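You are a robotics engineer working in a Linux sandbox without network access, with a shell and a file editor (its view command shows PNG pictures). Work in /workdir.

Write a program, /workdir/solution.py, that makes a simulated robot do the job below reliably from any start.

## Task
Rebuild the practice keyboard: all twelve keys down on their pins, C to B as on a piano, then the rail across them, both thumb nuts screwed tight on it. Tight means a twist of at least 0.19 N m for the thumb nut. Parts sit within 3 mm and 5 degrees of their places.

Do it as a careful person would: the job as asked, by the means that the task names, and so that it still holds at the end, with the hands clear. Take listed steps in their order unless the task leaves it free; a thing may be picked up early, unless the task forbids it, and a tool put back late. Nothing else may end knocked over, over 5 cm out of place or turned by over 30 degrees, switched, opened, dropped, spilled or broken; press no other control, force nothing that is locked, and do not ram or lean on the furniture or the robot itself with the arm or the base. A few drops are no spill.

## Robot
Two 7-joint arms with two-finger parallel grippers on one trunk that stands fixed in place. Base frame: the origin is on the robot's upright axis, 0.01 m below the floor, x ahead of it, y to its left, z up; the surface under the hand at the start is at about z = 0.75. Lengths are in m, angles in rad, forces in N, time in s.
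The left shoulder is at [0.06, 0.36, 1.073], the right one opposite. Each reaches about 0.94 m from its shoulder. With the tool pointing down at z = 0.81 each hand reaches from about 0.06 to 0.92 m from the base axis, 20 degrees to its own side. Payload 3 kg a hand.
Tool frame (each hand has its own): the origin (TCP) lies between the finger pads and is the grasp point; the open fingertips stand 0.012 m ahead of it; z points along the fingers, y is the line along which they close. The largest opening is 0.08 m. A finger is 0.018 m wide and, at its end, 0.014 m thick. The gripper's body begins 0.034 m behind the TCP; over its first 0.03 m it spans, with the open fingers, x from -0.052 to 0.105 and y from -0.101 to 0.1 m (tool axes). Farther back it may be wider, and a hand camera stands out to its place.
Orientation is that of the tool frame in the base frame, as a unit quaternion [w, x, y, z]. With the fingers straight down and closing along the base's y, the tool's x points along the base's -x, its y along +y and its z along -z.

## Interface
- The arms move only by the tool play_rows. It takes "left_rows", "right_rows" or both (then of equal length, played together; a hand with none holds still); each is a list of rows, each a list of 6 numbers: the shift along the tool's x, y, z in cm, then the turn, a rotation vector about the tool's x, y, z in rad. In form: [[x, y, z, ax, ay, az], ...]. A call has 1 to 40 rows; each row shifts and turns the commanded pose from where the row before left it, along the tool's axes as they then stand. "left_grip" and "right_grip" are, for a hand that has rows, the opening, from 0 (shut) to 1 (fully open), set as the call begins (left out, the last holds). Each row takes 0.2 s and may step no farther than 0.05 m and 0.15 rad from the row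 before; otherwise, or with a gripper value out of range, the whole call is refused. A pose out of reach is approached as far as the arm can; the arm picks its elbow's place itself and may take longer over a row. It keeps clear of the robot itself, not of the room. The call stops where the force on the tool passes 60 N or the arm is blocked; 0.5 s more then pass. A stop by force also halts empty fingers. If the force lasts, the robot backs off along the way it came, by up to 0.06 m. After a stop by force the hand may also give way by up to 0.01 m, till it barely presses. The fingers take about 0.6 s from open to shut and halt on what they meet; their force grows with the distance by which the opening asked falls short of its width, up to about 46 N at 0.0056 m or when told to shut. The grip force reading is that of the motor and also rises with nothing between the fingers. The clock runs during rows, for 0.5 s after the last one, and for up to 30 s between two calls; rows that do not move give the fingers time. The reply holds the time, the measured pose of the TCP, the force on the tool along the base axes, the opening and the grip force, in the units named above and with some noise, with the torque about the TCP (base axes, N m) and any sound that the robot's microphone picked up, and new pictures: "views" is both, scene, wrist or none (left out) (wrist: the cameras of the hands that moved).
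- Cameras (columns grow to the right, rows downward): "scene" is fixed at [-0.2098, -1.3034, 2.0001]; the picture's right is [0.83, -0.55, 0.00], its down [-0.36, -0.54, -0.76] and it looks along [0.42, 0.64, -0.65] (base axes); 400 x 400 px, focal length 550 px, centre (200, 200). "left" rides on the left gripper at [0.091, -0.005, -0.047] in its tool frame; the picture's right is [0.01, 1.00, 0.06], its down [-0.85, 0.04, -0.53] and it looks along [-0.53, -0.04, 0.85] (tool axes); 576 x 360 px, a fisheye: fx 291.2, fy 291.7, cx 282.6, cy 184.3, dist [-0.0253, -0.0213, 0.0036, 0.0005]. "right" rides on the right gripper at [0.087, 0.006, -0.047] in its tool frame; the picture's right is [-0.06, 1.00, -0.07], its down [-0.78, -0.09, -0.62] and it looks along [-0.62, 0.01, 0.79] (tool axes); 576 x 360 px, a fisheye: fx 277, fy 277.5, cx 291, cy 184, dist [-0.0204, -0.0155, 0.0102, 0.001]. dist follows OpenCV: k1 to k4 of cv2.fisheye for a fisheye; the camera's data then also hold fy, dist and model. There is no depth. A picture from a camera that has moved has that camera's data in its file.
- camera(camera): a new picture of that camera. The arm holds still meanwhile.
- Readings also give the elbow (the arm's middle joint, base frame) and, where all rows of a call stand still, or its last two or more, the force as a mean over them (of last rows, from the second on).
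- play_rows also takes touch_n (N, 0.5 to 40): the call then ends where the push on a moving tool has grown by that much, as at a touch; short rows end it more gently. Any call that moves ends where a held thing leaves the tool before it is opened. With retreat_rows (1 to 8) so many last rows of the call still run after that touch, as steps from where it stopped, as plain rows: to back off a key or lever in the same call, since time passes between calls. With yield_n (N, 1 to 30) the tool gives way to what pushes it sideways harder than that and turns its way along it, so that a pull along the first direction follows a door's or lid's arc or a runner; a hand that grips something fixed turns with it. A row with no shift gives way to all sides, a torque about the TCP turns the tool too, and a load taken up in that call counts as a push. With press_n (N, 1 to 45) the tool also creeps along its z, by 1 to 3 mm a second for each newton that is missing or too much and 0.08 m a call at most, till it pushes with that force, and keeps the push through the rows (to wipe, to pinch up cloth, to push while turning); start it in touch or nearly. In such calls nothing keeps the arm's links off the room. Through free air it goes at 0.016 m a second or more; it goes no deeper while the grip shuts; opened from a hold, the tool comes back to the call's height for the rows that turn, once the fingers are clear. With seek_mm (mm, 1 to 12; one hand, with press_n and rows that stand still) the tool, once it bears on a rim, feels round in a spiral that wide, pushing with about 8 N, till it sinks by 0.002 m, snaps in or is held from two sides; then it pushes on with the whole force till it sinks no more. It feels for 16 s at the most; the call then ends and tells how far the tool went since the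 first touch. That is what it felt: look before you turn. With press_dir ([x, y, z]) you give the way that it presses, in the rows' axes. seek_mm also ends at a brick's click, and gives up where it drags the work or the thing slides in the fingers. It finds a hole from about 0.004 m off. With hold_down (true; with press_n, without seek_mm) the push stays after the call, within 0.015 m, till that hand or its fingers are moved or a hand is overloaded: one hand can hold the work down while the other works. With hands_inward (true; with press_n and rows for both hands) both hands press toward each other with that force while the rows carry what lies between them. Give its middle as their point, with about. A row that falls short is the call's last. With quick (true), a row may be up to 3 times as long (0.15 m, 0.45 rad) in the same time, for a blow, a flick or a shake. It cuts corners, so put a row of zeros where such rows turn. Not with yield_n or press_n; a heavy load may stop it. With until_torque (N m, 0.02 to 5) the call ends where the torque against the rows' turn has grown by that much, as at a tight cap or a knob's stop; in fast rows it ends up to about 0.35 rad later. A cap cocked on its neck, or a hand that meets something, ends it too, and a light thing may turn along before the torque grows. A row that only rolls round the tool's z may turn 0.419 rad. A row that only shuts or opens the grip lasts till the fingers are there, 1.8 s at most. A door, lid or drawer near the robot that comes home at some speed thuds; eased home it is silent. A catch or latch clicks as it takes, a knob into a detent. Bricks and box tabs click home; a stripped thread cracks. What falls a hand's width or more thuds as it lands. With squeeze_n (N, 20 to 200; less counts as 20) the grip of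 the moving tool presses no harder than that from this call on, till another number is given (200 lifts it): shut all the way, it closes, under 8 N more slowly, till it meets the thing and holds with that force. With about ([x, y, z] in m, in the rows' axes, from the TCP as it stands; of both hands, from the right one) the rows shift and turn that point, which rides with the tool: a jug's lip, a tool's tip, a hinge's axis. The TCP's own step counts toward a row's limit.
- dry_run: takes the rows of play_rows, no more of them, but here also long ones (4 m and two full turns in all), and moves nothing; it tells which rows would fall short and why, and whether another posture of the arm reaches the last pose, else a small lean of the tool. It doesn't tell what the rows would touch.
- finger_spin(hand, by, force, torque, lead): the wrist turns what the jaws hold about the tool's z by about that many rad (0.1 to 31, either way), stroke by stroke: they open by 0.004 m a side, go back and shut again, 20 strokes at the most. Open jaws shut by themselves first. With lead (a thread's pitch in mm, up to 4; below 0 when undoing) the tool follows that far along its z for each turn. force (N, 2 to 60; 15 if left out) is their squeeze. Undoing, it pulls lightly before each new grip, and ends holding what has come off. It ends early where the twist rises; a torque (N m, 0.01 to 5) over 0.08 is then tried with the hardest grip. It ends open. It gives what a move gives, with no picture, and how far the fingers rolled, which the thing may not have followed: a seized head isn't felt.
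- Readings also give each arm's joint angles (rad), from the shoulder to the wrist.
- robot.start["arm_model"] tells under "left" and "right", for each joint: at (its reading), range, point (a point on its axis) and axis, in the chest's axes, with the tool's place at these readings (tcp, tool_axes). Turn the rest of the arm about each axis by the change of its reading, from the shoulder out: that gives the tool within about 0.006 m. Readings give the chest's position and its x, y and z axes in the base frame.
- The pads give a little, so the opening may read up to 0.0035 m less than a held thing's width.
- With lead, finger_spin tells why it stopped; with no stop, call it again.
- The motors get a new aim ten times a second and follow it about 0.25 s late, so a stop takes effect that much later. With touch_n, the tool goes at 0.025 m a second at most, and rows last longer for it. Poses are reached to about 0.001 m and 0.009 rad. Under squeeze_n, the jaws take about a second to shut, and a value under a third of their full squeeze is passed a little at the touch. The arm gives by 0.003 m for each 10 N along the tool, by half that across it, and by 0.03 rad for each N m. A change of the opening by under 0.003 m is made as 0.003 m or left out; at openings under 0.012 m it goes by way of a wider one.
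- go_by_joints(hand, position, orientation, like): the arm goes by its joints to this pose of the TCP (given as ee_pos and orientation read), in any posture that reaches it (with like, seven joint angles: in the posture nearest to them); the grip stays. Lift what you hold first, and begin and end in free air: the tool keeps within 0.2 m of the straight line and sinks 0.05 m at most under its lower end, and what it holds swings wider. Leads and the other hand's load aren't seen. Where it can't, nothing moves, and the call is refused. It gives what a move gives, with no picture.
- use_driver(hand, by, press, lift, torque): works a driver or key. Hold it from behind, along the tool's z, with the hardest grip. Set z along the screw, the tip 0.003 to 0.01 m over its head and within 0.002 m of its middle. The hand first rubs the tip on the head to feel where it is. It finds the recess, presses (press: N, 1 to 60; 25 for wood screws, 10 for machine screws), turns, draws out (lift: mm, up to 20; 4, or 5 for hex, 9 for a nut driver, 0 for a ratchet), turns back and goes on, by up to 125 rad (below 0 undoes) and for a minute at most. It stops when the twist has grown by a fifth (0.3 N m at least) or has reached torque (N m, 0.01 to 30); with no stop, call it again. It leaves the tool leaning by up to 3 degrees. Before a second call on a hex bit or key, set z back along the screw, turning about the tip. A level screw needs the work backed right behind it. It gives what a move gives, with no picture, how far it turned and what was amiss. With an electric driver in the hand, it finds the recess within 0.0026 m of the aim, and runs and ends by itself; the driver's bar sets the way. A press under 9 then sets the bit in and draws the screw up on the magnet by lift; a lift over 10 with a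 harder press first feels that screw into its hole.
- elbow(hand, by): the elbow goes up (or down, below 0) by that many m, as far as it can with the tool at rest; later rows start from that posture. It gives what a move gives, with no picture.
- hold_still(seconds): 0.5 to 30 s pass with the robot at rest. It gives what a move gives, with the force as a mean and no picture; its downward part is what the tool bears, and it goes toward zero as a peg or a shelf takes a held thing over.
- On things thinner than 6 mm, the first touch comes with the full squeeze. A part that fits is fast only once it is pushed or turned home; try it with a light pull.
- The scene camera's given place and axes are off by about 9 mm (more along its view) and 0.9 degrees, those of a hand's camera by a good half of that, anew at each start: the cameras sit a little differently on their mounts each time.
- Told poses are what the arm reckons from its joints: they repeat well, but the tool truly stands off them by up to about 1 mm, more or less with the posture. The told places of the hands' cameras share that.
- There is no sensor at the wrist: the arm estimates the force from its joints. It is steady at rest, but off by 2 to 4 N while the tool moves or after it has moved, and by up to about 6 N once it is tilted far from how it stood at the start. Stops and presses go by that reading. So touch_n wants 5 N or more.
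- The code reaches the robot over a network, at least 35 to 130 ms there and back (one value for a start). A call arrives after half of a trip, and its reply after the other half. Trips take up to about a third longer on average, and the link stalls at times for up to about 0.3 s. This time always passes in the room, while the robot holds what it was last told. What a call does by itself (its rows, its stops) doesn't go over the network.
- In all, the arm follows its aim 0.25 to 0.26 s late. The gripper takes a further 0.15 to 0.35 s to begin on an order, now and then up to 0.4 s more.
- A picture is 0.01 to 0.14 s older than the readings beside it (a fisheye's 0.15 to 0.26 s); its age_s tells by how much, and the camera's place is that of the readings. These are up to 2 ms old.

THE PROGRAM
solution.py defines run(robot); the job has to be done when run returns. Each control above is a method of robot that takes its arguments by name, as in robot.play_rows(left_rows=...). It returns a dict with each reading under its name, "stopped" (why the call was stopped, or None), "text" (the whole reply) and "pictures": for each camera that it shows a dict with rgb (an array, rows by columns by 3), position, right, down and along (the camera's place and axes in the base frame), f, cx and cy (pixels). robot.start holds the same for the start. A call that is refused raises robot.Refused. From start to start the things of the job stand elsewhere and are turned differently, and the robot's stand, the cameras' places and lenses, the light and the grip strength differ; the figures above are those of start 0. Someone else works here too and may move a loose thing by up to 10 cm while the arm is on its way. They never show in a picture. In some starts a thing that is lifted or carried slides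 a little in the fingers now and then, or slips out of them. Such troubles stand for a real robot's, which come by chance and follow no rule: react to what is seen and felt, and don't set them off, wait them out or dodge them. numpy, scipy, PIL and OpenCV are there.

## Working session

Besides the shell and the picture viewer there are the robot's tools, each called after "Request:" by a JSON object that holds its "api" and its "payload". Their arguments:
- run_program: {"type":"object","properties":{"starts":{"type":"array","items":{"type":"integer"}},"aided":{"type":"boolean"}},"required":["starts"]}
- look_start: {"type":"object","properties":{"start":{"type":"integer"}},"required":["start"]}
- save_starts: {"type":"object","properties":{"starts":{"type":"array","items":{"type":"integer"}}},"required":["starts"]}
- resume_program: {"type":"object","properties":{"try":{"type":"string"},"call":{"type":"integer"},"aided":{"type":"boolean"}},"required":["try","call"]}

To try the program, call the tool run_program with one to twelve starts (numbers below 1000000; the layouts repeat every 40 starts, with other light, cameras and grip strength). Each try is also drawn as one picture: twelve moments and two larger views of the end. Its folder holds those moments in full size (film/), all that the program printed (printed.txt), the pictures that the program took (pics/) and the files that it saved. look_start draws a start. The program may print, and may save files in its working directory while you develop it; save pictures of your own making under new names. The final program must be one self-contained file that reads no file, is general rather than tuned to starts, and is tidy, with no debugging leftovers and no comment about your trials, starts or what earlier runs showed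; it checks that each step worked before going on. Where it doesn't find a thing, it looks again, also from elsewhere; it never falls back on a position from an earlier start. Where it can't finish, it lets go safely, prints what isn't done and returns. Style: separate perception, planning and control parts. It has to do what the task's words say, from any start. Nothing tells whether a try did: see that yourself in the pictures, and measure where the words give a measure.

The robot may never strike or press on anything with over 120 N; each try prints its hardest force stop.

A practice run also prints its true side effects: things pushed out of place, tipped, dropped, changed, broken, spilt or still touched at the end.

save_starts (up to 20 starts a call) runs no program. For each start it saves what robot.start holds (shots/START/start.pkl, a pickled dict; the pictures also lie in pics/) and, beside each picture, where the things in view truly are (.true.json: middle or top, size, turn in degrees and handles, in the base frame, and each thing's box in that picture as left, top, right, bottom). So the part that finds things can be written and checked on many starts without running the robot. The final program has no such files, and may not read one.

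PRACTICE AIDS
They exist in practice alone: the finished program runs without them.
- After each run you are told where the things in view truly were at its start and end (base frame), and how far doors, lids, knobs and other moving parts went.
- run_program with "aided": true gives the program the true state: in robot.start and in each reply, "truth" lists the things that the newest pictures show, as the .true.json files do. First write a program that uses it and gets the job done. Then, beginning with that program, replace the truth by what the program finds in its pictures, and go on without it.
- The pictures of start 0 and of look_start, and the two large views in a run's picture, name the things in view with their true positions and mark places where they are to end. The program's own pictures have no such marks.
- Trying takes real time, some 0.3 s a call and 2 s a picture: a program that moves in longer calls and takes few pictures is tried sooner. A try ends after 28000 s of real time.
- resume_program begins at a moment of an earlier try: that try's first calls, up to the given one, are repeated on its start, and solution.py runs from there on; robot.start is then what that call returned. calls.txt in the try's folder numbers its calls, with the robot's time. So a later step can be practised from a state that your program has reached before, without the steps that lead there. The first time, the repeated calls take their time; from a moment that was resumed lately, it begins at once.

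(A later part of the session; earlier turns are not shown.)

Request:
{"api": "run_program", "payload": {"starts": [342,343,344,345,346,323,325,326,327,328,330,331]}}

```text
start 342: the program ran to its end; ended at 1006 s after 455 calls; force stops 0; side effects: none; picture: runs/034_start342/film.png
truly, at the start (base frame, m): practice keyboard frame middle [0.549, -0.156, 0.782], turned -107.0 degrees; white c key middle [0.523, -0.332, 0.751], turned 71.0 degrees; black key middle [0.533, -0.296, 0.756], turned -104.0 degrees; white d key middle [0.497, -0.386, 0.751], turned -104.0 degrees; black key middle [0.586, 0.044, 0.756], turned -105.0 degrees; white e key middle [0.461, -0.527, 0.751], turned 78.0 degrees; white f key middle [0.561, 0.004, 0.751], turned -104.0 degrees; black key middle [0.665, 0.325, 0.756], turned -113.0 degrees; white g key middle [0.629, 0.161, 0.751], turned 81.0 degrees; black key middle [0.449, -0.435, 0.756], turned -92.0 degrees; white a key middle [0.651, 0.265, 0.751], turned 57.0 degrees; black key middle [0.371, -0.636, 0.756], turned -103.0 degrees; white b key middle [0.614, 0.117, 0.751], turned -104.0 degrees; key rail middle [0.794, 0.059, 0.75], turned -105.0 degrees; thumb nut middle [0.684, -0.513, 0.751], turned 60.0 degrees; thumb nut middle [0.705, -0.426, 0.751], turned -43.0 degrees
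truly, at the end (base frame, m): practice keyboard frame middle [0.547, -0.156, 0.782], turned -108.0 degrees; white c key middle [0.571, -0.089, 0.782], turned -108.0 degrees; black key middle [0.559, -0.199, 0.787], turned -108.0 degrees; white d key middle [0.564, -0.111, 0.782], turned -108.0 degrees; black key middle [0.551, -0.225, 0.787], turned -108.0 degrees; white e key middle [0.556, -0.134, 0.782], turned -108.0 degrees; white f key middle [0.549, -0.157, 0.782], turned -108.0 degrees; black key middle [0.568, -0.172, 0.787], turned -108.0 degrees; white g key middle [0.541, -0.18, 0.782], turned -108.0 degrees; black key middle [0.581, -0.132, 0.787], turned -108.0 degrees; white a key middle [0.534, -0.203, 0.782], turned -108.0 degrees; black key middle [0.59, -0.104, 0.787], turned -108.0 degrees; white b key middle [0.526, -0.226, 0.782], turned -108.0 degrees; key rail middle [0.544, -0.155, 0.8], turned -108.0 degrees; thumb nut middle [0.575, -0.062, 0.815], turned -121.0 degrees; thumb nut middle [0.513, -0.249, 0.815], turned 0.0 degrees
The keyboard is rebuilt.

start 343: the program ran to its end; ended at 1182 s after 498 calls; force stops 0; side effects: none; picture: runs/034_start343/film.png
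truly, at the start (base frame, m): practice keyboard frame middle [0.595, -0.038, 0.77], turned -80.0 degrees; white c key middle [0.555, 0.271, 0.741], turned -95.0 degrees; black key middle [0.622, -0.191, 0.746], turned -87.0 degrees; white d key middle [0.662, -0.304, 0.741], turned -89.0 degrees; black key middle [0.521, 0.165, 0.746], turned -83.0 degrees; white e key middle [0.628, -0.415, 0.741], turned -90.0 degrees; white f key middle [0.598, 0.419, 0.741], turned 97.0 degrees; black key middle [0.55, 0.334, 0.746], turned -82.0 degrees; white g key middle [0.551, 0.131, 0.741], turned 99.0 degrees; black key middle [0.615, -0.367, 0.746], turned -83.0 degrees; white a key middle [0.553, 0.219, 0.741], turned 93.0 degrees; black key middle [0.62, -0.529, 0.746], turned 105.0 degrees; white b key middle [0.63, -0.239, 0.741], turned -86.0 degrees; key rail middle [0.738, 0.244, 0.74], turned -63.0 degrees; thumb nut middle [0.809, -0.033, 0.741], turned 83.0 degrees; thumb nut middle [0.813, -0.371, 0.741], turned 169.0 degrees
truly, at the end (base frame, m): practice keyboard frame middle [0.592, -0.037, 0.77], turned -79.0 degrees; white c key middle [0.58, 0.03, 0.77], turned -79.0 degrees; black key middle [0.609, -0.001, 0.775], turned -79.0 degrees; white d key middle [0.585, 0.008, 0.77], turned -79.0 degrees; black key middle [0.627, -0.093, 0.775], turned -79.0 degrees; white e key middle [0.59, -0.015, 0.77], turned -79.0 degrees; white f key middle [0.593, -0.037, 0.77], turned -79.0 degrees; black key middle [0.605, 0.026, 0.775], turned -79.0 degrees; white g key middle [0.598, -0.06, 0.77], turned -79.0 degrees; black key middle [0.621, -0.067, 0.775], turned -79.0 degrees; white a key middle [0.601, -0.082, 0.77], turned -79.0 degrees; black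 key middle [0.616, -0.041, 0.775], turned -79.0 degrees; white b key middle [0.607, -0.105, 0.77], turned -79.0 degrees; key rail middle [0.589, -0.037, 0.787], turned -79.0 degrees; thumb nut middle [0.571, 0.054, 0.802], turned -142.0 degrees; thumb nut middle [0.607, -0.13, 0.802], turned -143.0 degrees
The keyboard is rebuilt.

start 344: the program ran to its end; ended at 972 s after 445 calls; force stops 0; side effects: none; picture: runs/034_start344/film.png
truly, at the start (base frame, m): practice keyboard frame middle [0.53, 0.137, 0.783], turned -76.0 degrees; white c key middle [0.445, 0.644, 0.752], turned 113.0 degrees; black key middle [0.551, -0.024, 0.757], turned -82.0 degrees; white d key middle [0.492, 0.305, 0.752], turned 101.0 degrees; black key middle [0.488, 0.342, 0.757], turned -78.0 degrees; white e key middle [0.531, -0.258, 0.752], turned 99.0 degrees; white f key middle [0.418, 0.436, 0.752], turned -69.0 degrees; black key middle [0.443, 0.531, 0.757], turned -79.0 degrees; white g key middle [0.543, -0.085, 0.752], turned -81.0 degrees; black key middle [0.548, -0.193, 0.757], turned -81.0 degrees; white a key middle [0.55, -0.138, 0.752], turned -73.0 degrees; black key middle [0.636, -0.32, 0.757], turned -83.0 degrees; white b key middle [0.441, 0.383, 0.752], turned -67.0 degrees; key rail middle [0.665, 0.404, 0.751], turned -70.0 degrees; thumb nut middle [0.759, 0.206, 0.752], turned -80.0 degrees; thumb nut middle [0.781, 0.013, 0.752], turned -171.0 degrees
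truly, at the end (base frame, m): practice keyboard frame middle [0.529, 0.138, 0.783], turned -75.0 degrees; white c key middle [0.513, 0.209, 0.783], turned -75.0 degrees; black key middle [0.557, 0.136, 0.789], turned -75.0 degrees; white d key middle [0.519, 0.185, 0.783], turned -75.0 degrees; black key middle [0.546, 0.178, 0.789], turned -75.0 degrees; white e key middle [0.525, 0.162, 0.783], turned -75.0 degrees; white f key middle [0.531, 0.139, 0.783], turned -76.0 degrees; black key middle [0.537, 0.206, 0.789], turned -75.0 degrees; white g key middle [0.538, 0.114, 0.783], turned -75.0 degrees; black key middle [0.57, 0.081, 0.789], turned -76.0 degrees; white a key middle [0.544, 0.091, 0.783], turned -75.0 degrees; black key middle [0.563, 0.108, 0.789], turned -75.0 degrees; white b key middle [0.55, 0.067, 0.783], turned -75.0 degrees; key rail middle [0.527, 0.138, 0.802], turned -75.0 degrees; thumb nut middle [0.501, 0.234, 0.817], turned -126.0 degrees; thumb nut middle [0.552, 0.04, 0.817], turned 96.0 degrees
The keyboard is rebuilt.

start 345: the program ran to its end; ended at 1287 s after 587 calls; force stops 0; side effects: none; picture: runs/034_start345/film.png
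truly, at the start (base frame, m): practice keyboard frame middle [0.498, -0.076, 0.779], turned -94.0 degrees; white c key middle [0.544, 0.196, 0.748], turned -91.0 degrees; black key middle [0.637, -0.222, 0.754], turned 91.0 degrees; white d key middle [0.521, 0.416, 0.748], turned 126.0 degrees; black key middle [0.528, 0.153, 0.754], turned -84.0 degrees; white e key middle [0.519, 0.074, 0.748], turned -96.0 degrees; white f key middle [0.492, 0.259, 0.748], turned -97.0 degrees; black key middle [0.643, 0.34, 0.754], turned -102.0 degrees; white g key middle [0.5, -0.434, 0.748], turned 77.0 degrees; black key middle [0.534, -0.379, 0.754], turned -94.0 degrees; white a key middle [0.499, -0.271, 0.748], turned 82.0 degrees; black key middle [0.584, -0.549, 0.754], turned -64.0 degrees; white b key middle [0.514, -0.337, 0.748], turned -92.0 degrees; key rail middle [0.837, 0.153, 0.747], turned 12.0 degrees; thumb nut middle [0.724, 0.031, 0.748], turned -128.0 degrees; thumb nut middle [0.717, -0.392, 0.748], turned 74.0 degrees
truly, at the end (base frame, m): practice keyboard frame middle [0.495, -0.075, 0.779], turned -94.0 degrees; white c key middle [0.502, -0.003, 0.779], turned -94.0 degrees; black key middle [0.518, -0.113, 0.785], turned -94.0 degrees; white d key middle [0.5, -0.027, 0.779], turned -94.0 degrees; black key middle [0.525, -0.015, 0.785], turned -94.0 degrees; white e key middle [0.498, -0.051, 0.779], turned -94.0 degrees; white f key middle [0.497, -0.075, 0.779], turned -94.0 degrees; black key middle [0.518, -0.085, 0.785], turned -94.0 degrees; white g key middle [0.495, -0.1, 0.779], turned -94.0 degrees; black key middle [0.515, -0.141, 0.785], turned -94.0 degrees; white a key middle [0.493, -0.123, 0.779], turned -94.0 degrees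; black key middle [0.521, -0.043, 0.785], turned -94.0 degrees; white b key middle [0.491, -0.148, 0.779], turned -94.0 degrees; key rail middle [0.492, -0.075, 0.798], turned -94.0 degrees; thumb nut middle [0.499, 0.024, 0.813], turned 142.0 degrees; thumb nut middle [0.484, -0.174, 0.813], turned -17.0 degrees
Setback: stopped in row 8 (left hand): the held thing left the tool
Setback: stopped in row 5 (left hand): the held thing left the tool
Setback: stopped in row 4 (right hand): the held thing left the tool
The keyboard is rebuilt.

start 346: the program ran to its end; ended at 1037 s after 448 calls; force stops 0; side effects: none; picture: runs/034_start346/film.png
truly, at the start (base frame, m): practice keyboard frame middle [0.642, -0.053, 0.784], turned -94.0 degrees; white c key middle [0.569, 0.13, 0.754], turned 78.0 degrees; black key middle [0.573, -0.212, 0.759], turned -97.0 degrees; white d key middle [0.64, -0.445, 0.754], turned -108.0 degrees; black key middle [0.653, 0.166, 0.759], turned -90.0 degrees; white e key middle [0.593, 0.22, 0.754], turned 85.0 degrees; white f key middle [0.607, 0.27, 0.754], turned 80.0 degrees; black key middle [0.612, 0.373, 0.759], turned -97.0 degrees; white g key middle [0.54, -0.262, 0.754], turned 90.0 degrees; black key middle [0.56, -0.357, 0.759], turned -92.0 degrees; white a key middle [0.51, -0.317, 0.754], turned -88.0 degrees; black key middle [0.548, -0.549, 0.759], turned 8.0 degrees; white b key middle [0.657, 0.42, 0.754], turned 88.0 degrees; key rail middle [0.808, 0.264, 0.753], turned -93.0 degrees; thumb nut middle [0.761, -0.259, 0.754], turned -135.0 degrees; thumb nut middle [0.646, -0.547, 0.754], turned 40.0 degrees
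truly, at the end (base frame, m): practice keyboard frame middle [0.641, -0.053, 0.784], turned -94.0 degrees; white c key middle [0.647, 0.018, 0.784], turned -94.0 degrees; black key middle [0.662, -0.118, 0.79], turned -94.0 degrees; white d key middle [0.645, -0.006, 0.784], turned -94.0 degrees; black key middle [0.67, 0.007, 0.79], turned -94.0 degrees; white e key middle [0.644, -0.03, 0.784], turned -94.0 degrees; white f key middle [0.643, -0.053, 0.784], turned -94.0 degrees; black key middle [0.662, -0.09, 0.79], turned -94.0 degrees; white g key middle [0.641, -0.076, 0.784], turned -94.0 degrees; black key middle [0.666, -0.063, 0.79], turned -94.0 degrees; white a key middle [0.639, -0.1, 0.784], turned -94.0 degrees; black key middle [0.668, -0.021, 0.79], turned -94.0 degrees; white b key middle [0.638, -0.124, 0.784], turned -94.0 degrees; key rail middle [0.638, -0.053, 0.802], turned -94.0 degrees; thumb nut middle [0.632, -0.149, 0.817], turned -52.0 degrees; thumb nut middle [0.645, 0.044, 0.817], turned -16.0 degrees
The keyboard is rebuilt.

start 323: the program ran to its end; ended at 1131 s after 507 calls; force stops 0; side effects: none; picture: runs/034_start323/film.png
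truly, at the start (base frame, m): practice keyboard frame middle [0.599, -0.005, 0.774], turned -107.0 degrees; white c key middle [0.56, -0.218, 0.744], turned -105.0 degrees; black key middle [0.561, -0.172, 0.75], turned -108.0 degrees; white d key middle [0.509, -0.372, 0.744], turned -102.0 degrees; black key middle [0.855, 0.122, 0.75], turned -163.0 degrees; white e key middle [0.658, 0.471, 0.744], turned -95.0 degrees; white f key middle [0.571, 0.166, 0.744], turned -99.0 degrees; black key middle [0.664, 0.362, 0.75], turned -104.0 degrees; white g key middle [0.601, 0.325, 0.744], turned 77.0 degrees; black key middle [0.572, -0.332, 0.75], turned 80.0 degrees; white a key middle [0.597, 0.238, 0.744], turned -94.0 degrees; black key middle [0.605, -0.487, 0.75], turned 116.0 degrees; white b key middle [0.776, 0.223, 0.744], turned 161.0 degrees; key rail middle [0.554, -0.277, 0.743], turned 166.0 degrees; thumb nut middle [0.827, -0.053, 0.744], turned -176.0 degrees; thumb nut middle [0.766, -0.203, 0.744], turned 94.0 degrees
truly, at the end (base frame, m): practice keyboard frame middle [0.597, -0.005, 0.774], turned -108.0 degrees; white c key middle [0.619, 0.061, 0.774], turned -108.0 degrees; black key middle [0.602, -0.071, 0.779], turned -108.0 degrees; white d key middle [0.612, 0.039, 0.774], turned -108.0 degrees; black key middle [0.63, 0.018, 0.779], turned -108.0 degrees; white e key middle [0.605, 0.017, 0.774], turned -108.0 degrees; white f key middle [0.598, -0.005, 0.774], turned -108.0 degrees; black key middle [0.638, 0.046, 0.779], turned -108.0 degrees; white g key middle [0.591, -0.028, 0.774], turned -108.0 degrees; black key middle [0.609, -0.045, 0.779], turned -108.0 degrees; white a key middle [0.584, -0.049, 0.774], turned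 -108.0 degrees; black key middle [0.616, -0.02, 0.779], turned -108.0 degrees; white b key middle [0.577, -0.072, 0.774], turned -108.0 degrees; key rail middle [0.594, -0.005, 0.792], turned 72.0 degrees; thumb nut middle [0.623, 0.086, 0.806], turned 85.0 degrees; thumb nut middle [0.565, -0.095, 0.806], turned -4.0 degrees
The keyboard is rebuilt.

start 325: the program ran to its end; ended at 1321 s after 574 calls; force stops 0; side effects: none; picture: runs/034_start325/film.png
truly, at the start (base frame, m): practice keyboard frame middle [0.681, 0.054, 0.777], turned -74.0 degrees; white c key middle [0.547, -0.344, 0.745], turned 83.0 degrees; black key middle [0.482, -0.151, 0.751], turned -83.0 degrees; white d key middle [0.444, 0.51, 0.745], turned -57.0 degrees; black key middle [0.485, 0.212, 0.751], turned -84.0 degrees; white e key middle [0.516, -0.185, 0.745], turned -80.0 degrees; white f key middle [0.519, -0.234, 0.745], turned -82.0 degrees; black key middle [0.503, 0.394, 0.751], turned -97.0 degrees; white g key middle [0.448, 0.342, 0.745], turned 91.0 degrees; black key middle [0.586, -0.279, 0.751], turned -89.0 degrees; white a key middle [0.464, 0.261, 0.745], turned 108.0 degrees; black key middle [0.631, -0.444, 0.751], turned -73.0 degrees; white b key middle [0.478, 0.17, 0.745], turned 99.0 degrees; key rail middle [0.65, 0.329, 0.744], turned -84.0 degrees; thumb nut middle [0.721, -0.141, 0.745], turned -69.0 degrees; thumb nut middle [0.426, -0.496, 0.745], turned 19.0 degrees
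truly, at the end (base frame, m): practice keyboard frame middle [0.678, 0.053, 0.777], turned -74.0 degrees; white c key middle [0.66, 0.125, 0.777], turned -74.0 degrees; black key middle [0.694, 0.093, 0.783], turned -74.0 degrees; white d key middle [0.665, 0.1, 0.777], turned -74.0 degrees; black key middle [0.706, 0.052, 0.783], turned -74.0 degrees; white e key middle [0.674, 0.077, 0.777], turned -74.0 degrees; white f key middle [0.68, 0.053, 0.777], turned -74.0 degrees; black key middle [0.685, 0.122, 0.783], turned -74.0 degrees; white g key middle [0.686, 0.029, 0.777], turned -74.0 degrees; black key middle [0.721, -0.003, 0.783], turned -74.0 degrees; white a key middle [0.694, 0.005, 0.777], turned -74.0 degrees; black key middle [0.712, 0.024, 0.783], turned -74.0 degrees; white b key middle [0.699, -0.018, 0.777], turned -74.0 degrees; key rail middle [0.675, 0.052, 0.796], turned -74.0 degrees; thumb nut middle [0.703, -0.045, 0.812], turned 162.0 degrees; thumb nut middle [0.648, 0.149, 0.812], turned -157.0 degrees
Setback: the part is not under the hand
The keyboard is rebuilt.

start 326: the program ran to its end; ended at 1032 s after 464 calls; force stops 0; side effects: none; picture: runs/034_start326/film.png
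truly, at the start (base frame, m): practice keyboard frame middle [0.565, -0.05, 0.776], turned -86.0 degrees; white c key middle [0.547, -0.465, 0.747], turned -82.0 degrees; black key middle [0.542, -0.19, 0.752], turned -89.0 degrees; white d key middle [0.463, 0.214, 0.747], turned 101.0 degrees; black key middle [0.523, 0.136, 0.752], turned -81.0 degrees; white e key middle [0.532, -0.291, 0.747], turned -87.0 degrees; white f key middle [0.462, 0.082, 0.747], turned -92.0 degrees; black key middle [0.79, 0.057, 0.752], turned 161.0 degrees; white g key middle [0.595, 0.456, 0.747], turned -70.0 degrees; black key middle [0.501, -0.377, 0.752], turned -80.0 degrees; white a key middle [0.527, -0.332, 0.747], turned -88.0 degrees; black key middle [0.68, -0.557, 0.752], turned 98.0 degrees; white b key middle [0.46, 0.32, 0.747], turned -88.0 degrees; key rail middle [0.672, 0.242, 0.746], turned -91.0 degrees; thumb nut middle [0.705, -0.337, 0.747], turned -62.0 degrees; thumb nut middle [0.756, -0.077, 0.747], turned 123.0 degrees
truly, at the end (base frame, m): practice keyboard frame middle [0.562, -0.05, 0.776], turned -86.0 degrees; white c key middle [0.559, 0.018, 0.776], turned -86.0 degrees; black key middle [0.589, -0.083, 0.781], turned -86.0 degrees; white d key middle [0.561, -0.005, 0.776], turned -86.0 degrees; black key middle [0.582, 0.01, 0.781], turned -86.0 degrees; white e key middle [0.562, -0.027, 0.776], turned -86.0 degrees; white f key middle [0.564, -0.05, 0.776], turned -86.0 degrees; black key middle [0.589, -0.108, 0.781], turned -86.0 degrees; white g key middle [0.566, -0.073, 0.776], turned -86.0 degrees; black key middle [0.585, -0.057, 0.781], turned -86.0 degrees; white a key middle [0.567, -0.096, 0.776], turned -86.0 degrees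; black key middle [0.584, -0.017, 0.781], turned -86.0 degrees; white b key middle [0.569, -0.118, 0.776], turned -86.0 degrees; key rail middle [0.559, -0.05, 0.793], turned -86.0 degrees; thumb nut middle [0.553, 0.042, 0.807], turned 6.0 degrees; thumb nut middle [0.566, -0.143, 0.807], turned -130.0 degrees
Setback: stopped in row 6 (right hand): the held thing left the tool
The keyboard is rebuilt.

start 327: the program ran to its end; ended at 1167 s after 526 calls; force stops 0; side effects: none; picture: runs/034_start327/film.png
truly, at the start (base frame, m): practice keyboard frame middle [0.552, -0.146, 0.777], turned -93.0 degrees; white c key middle [0.532, 0.144, 0.748], turned -106.0 degrees; black key middle [0.54, -0.309, 0.753], turned -108.0 degrees; white d key middle [0.468, -0.381, 0.748], turned 82.0 degrees; black key middle [0.522, 0.047, 0.753], turned -107.0 degrees; white e key middle [0.438, -0.44, 0.748], turned -94.0 degrees; white f key middle [0.548, -0.009, 0.748], turned -100.0 degrees; black key middle [0.573, 0.199, 0.753], turned -93.0 degrees; white g key middle [0.635, 0.234, 0.748], turned -94.0 degrees; black key middle [0.465, -0.484, 0.753], turned -98.0 degrees; white a key middle [0.428, -0.512, 0.748], turned 78.0 degrees; black key middle [0.403, -0.658, 0.753], turned 125.0 degrees; white b key middle [0.514, 0.102, 0.748], turned -97.0 degrees; key rail middle [0.738, 0.079, 0.747], turned -110.0 degrees; thumb nut middle [0.675, -0.328, 0.748], turned 68.0 degrees; thumb nut middle [0.713, -0.222, 0.748], turned 132.0 degrees
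truly, at the end (base frame, m): practice keyboard frame middle [0.549, -0.146, 0.777], turned -94.0 degrees; white c key middle [0.554, -0.079, 0.777], turned -94.0 degrees; black key middle [0.574, -0.116, 0.782], turned -94.0 degrees; white d key middle [0.553, -0.101, 0.777], turned -94.0 degrees; black key middle [0.572, -0.156, 0.782], turned -93.0 degrees; white e key middle [0.55, -0.123, 0.777], turned -94.0 degrees; white f key middle [0.55, -0.146, 0.777], turned -94.0 degrees; black key middle [0.569, -0.181, 0.782], turned -94.0 degrees; white g key middle [0.549, -0.168, 0.777], turned -94.0 degrees; black key middle [0.568, -0.207, 0.782], turned -93.0 degrees; white a key middle [0.547, -0.191, 0.777], turned -94.0 degrees; black key middle [0.576, -0.089, 0.782], turned -93.0 degrees; white b key middle [0.546, -0.214, 0.777], turned -94.0 degrees; key rail middle [0.546, -0.146, 0.794], turned -93.0 degrees; thumb nut middle [0.54, -0.237, 0.808], turned -166.0 degrees; thumb nut middle [0.551, -0.054, 0.808], turned 37.0 degrees
Setback: stopped in row 8 (right hand): the held thing left the tool
Setback: stopped in row 4 (right hand): the held thing left the tool
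Setback: stopped in row 4 (right hand): the held thing left the tool
The keyboard is rebuilt.

start 328: the program ran to its end; ended at 1048 s after 469 calls; force stops 0; side effects: none; picture: runs/034_start328/film.png
truly, at the start (base frame, m): practice keyboard frame middle [0.608, -0.092, 0.778], turned -109.0 degrees; white c key middle [0.583, -0.351, 0.749], turned -101.0 degrees; black key middle [0.585, -0.227, 0.754], turned -105.0 degrees; white d key middle [0.521, -0.451, 0.749], turned -100.0 degrees; black key middle [0.673, 0.14, 0.754], turned -89.0 degrees; white e key middle [0.663, 0.222, 0.749], turned 80.0 degrees; white f key middle [0.816, 0.177, 0.749], turned 164.0 degrees; black key middle [0.669, 0.303, 0.754], turned -92.0 degrees; white g key middle [0.568, 0.072, 0.749], turned -108.0 degrees; black key middle [0.546, -0.392, 0.754], turned -95.0 degrees; white a key middle [0.588, -0.294, 0.749], turned 77.0 degrees; black key middle [0.569, -0.508, 0.754], turned -94.0 degrees; white b key middle [0.591, 0.189, 0.749], turned -97.0 degrees; key rail middle [0.602, 0.39, 0.748], turned -27.0 degrees; thumb nut middle [0.778, -0.377, 0.749], turned 155.0 degrees; thumb nut middle [0.526, -0.541, 0.749], turned -115.0 degrees
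truly, at the end (base frame, m): practice keyboard frame middle [0.605, -0.092, 0.778], turned -110.0 degrees; white c key middle [0.629, -0.029, 0.778], turned -110.0 degrees; black key middle [0.616, -0.133, 0.783], turned -110.0 degrees; white d key middle [0.622, -0.05, 0.778], turned -110.0 degrees; black key middle [0.607, -0.157, 0.783], turned -110.0 degrees; white e key middle [0.614, -0.071, 0.778], turned -110.0 degrees; white f key middle [0.606, -0.093, 0.778], turned -110.0 degrees; black key middle [0.624, -0.108, 0.783], turned -110.0 degrees; white g key middle [0.598, -0.114, 0.778], turned -110.0 degrees; black key middle [0.646, -0.044, 0.783], turned -110.0 degrees; white a key middle [0.591, -0.135, 0.778], turned -110.0 degrees; black key middle [0.637, -0.07, 0.783], turned -110.0 degrees; white b key middle [0.583, -0.157, 0.778], turned -110.0 degrees; key rail middle [0.603, -0.091, 0.795], turned -110.0 degrees; thumb nut middle [0.571, -0.179, 0.81], turned 11.0 degrees; thumb nut middle [0.633, -0.004, 0.81], turned -168.0 degrees
The keyboard is rebuilt.

start 330: the program ran to its end; ended at 1163 s after 496 calls; force stops 0; side effects: none; picture: runs/034_start330/film.png
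truly, at the start (base frame, m): practice keyboard frame middle [0.528, 0.104, 0.788], turned -88.0 degrees; white c key middle [0.474, 0.274, 0.757], turned 96.0 degrees; black key middle [0.758, 0.083, 0.762], turned 13.0 degrees; white d key middle [0.486, 0.353, 0.757], turned 98.0 degrees; black key middle [0.521, 0.315, 0.762], turned -83.0 degrees; white e key middle [0.618, -0.416, 0.757], turned -65.0 degrees; white f key middle [0.468, 0.41, 0.757], turned 97.0 degrees; black key middle [0.498, 0.477, 0.762], turned -86.0 degrees; white g key middle [0.517, -0.094, 0.757], turned 90.0 degrees; black key middle [0.57, -0.252, 0.762], turned -92.0 degrees; white a key middle [0.516, -0.155, 0.757], turned -94.0 degrees; black key middle [0.612, -0.297, 0.762], turned -98.0 degrees; white b key middle [0.65, 0.449, 0.757], turned 7.0 degrees; key rail middle [0.484, 0.551, 0.756], turned -167.0 degrees; thumb nut middle [0.616, -0.045, 0.757], turned 19.0 degrees; thumb nut middle [0.573, -0.051, 0.757], turned 103.0 degrees
truly, at the end (base frame, m): practice keyboard frame middle [0.523, 0.104, 0.788], turned -88.0 degrees; white c key middle [0.521, 0.177, 0.788], turned -88.0 degrees; black key middle [0.545, 0.168, 0.793], turned -88.0 degrees; white d key middle [0.522, 0.153, 0.788], turned -88.0 degrees; black key middle [0.548, 0.096, 0.793], turned -88.0 degrees; white e key middle [0.524, 0.128, 0.788], turned -88.0 degrees; white f key middle [0.525, 0.104, 0.788], turned -88.0 degrees; black key middle [0.546, 0.139, 0.793], turned -88.0 degrees; white g key middle [0.525, 0.08, 0.788], turned -88.0 degrees; black key middle [0.55, 0.068, 0.793], turned -88.0 degrees; white a key middle [0.526, 0.056, 0.788], turned -88.0 degrees; black key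 middle [0.551, 0.041, 0.793], turned -88.0 degrees; white b key middle [0.528, 0.031, 0.788], turned -88.0 degrees; key rail middle [0.52, 0.103, 0.806], turned 92.0 degrees; thumb nut middle [0.524, 0.004, 0.822], turned 119.0 degrees; thumb nut middle [0.516, 0.203, 0.822], turned 168.0 degrees
The keyboard is rebuilt.

start 331: the program ran to its end; ended at 1080 s after 475 calls; force stops 0; side effects: none; picture: runs/034_start331/film.png
truly, at the start (base frame, m): practice keyboard frame middle [0.587, -0.199, 0.783], turned -114.0 degrees; white c key middle [0.661, 0.22, 0.751], turned 51.0 degrees; black key middle [0.545, -0.353, 0.757], turned -112.0 degrees; white d key middle [0.509, -0.429, 0.751], turned -118.0 degrees; black key middle [0.614, -0.018, 0.757], turned 73.0 degrees; white e key middle [0.873, -0.168, 0.751], turned 125.0 degrees; white f key middle [0.645, 0.071, 0.751], turned 65.0 degrees; black key middle [0.64, 0.152, 0.757], turned -117.0 degrees; white g key middle [0.612, 0.027, 0.751], turned -113.0 degrees; black key middle [0.684, -0.573, 0.757], turned 1.0 degrees; white a key middle [0.448, -0.469, 0.751], turned 64.0 degrees; black key middle [0.424, -0.712, 0.757], turned -91.0 degrees; white b key middle [0.443, -0.567, 0.751], turned -97.0 degrees; key rail middle [0.806, 0.015, 0.75], turned -109.0 degrees; thumb nut middle [0.826, -0.49, 0.751], turned -119.0 degrees; thumb nut middle [0.784, -0.358, 0.751], turned -14.0 degrees
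truly, at the end (base frame, m): practice keyboard frame middle [0.586, -0.2, 0.783], turned -115.0 degrees; white c key middle [0.618, -0.133, 0.783], turned -114.0 degrees; black key middle [0.623, -0.179, 0.788], turned -115.0 degrees; white d key middle [0.607, -0.155, 0.783], turned -114.0 degrees; black key middle [0.582, -0.27, 0.788], turned -115.0 degrees; white e key middle [0.598, -0.178, 0.783], turned -114.0 degrees; white f key middle [0.586, -0.2, 0.783], turned -115.0 degrees; black key middle [0.593, -0.244, 0.788], turned -114.0 degrees; white g key middle [0.577, -0.223, 0.783], turned -115.0 degrees; black key middle [0.636, -0.152, 0.788], turned -114.0 degrees; white a key middle [0.566, -0.245, 0.783], turned -115.0 degrees; black key middle [0.605, -0.219, 0.788], turned -114.0 degrees; white b key middle [0.555, -0.267, 0.783], turned -115.0 degrees; key rail middle [0.583, -0.199, 0.801], turned -114.0 degrees; thumb nut middle [0.625, -0.107, 0.817], turned -110.0 degrees; thumb nut middle [0.541, -0.291, 0.817], turned 133.0 degrees
Setback: the part is not under the hand
The keyboard is rebuilt.
```

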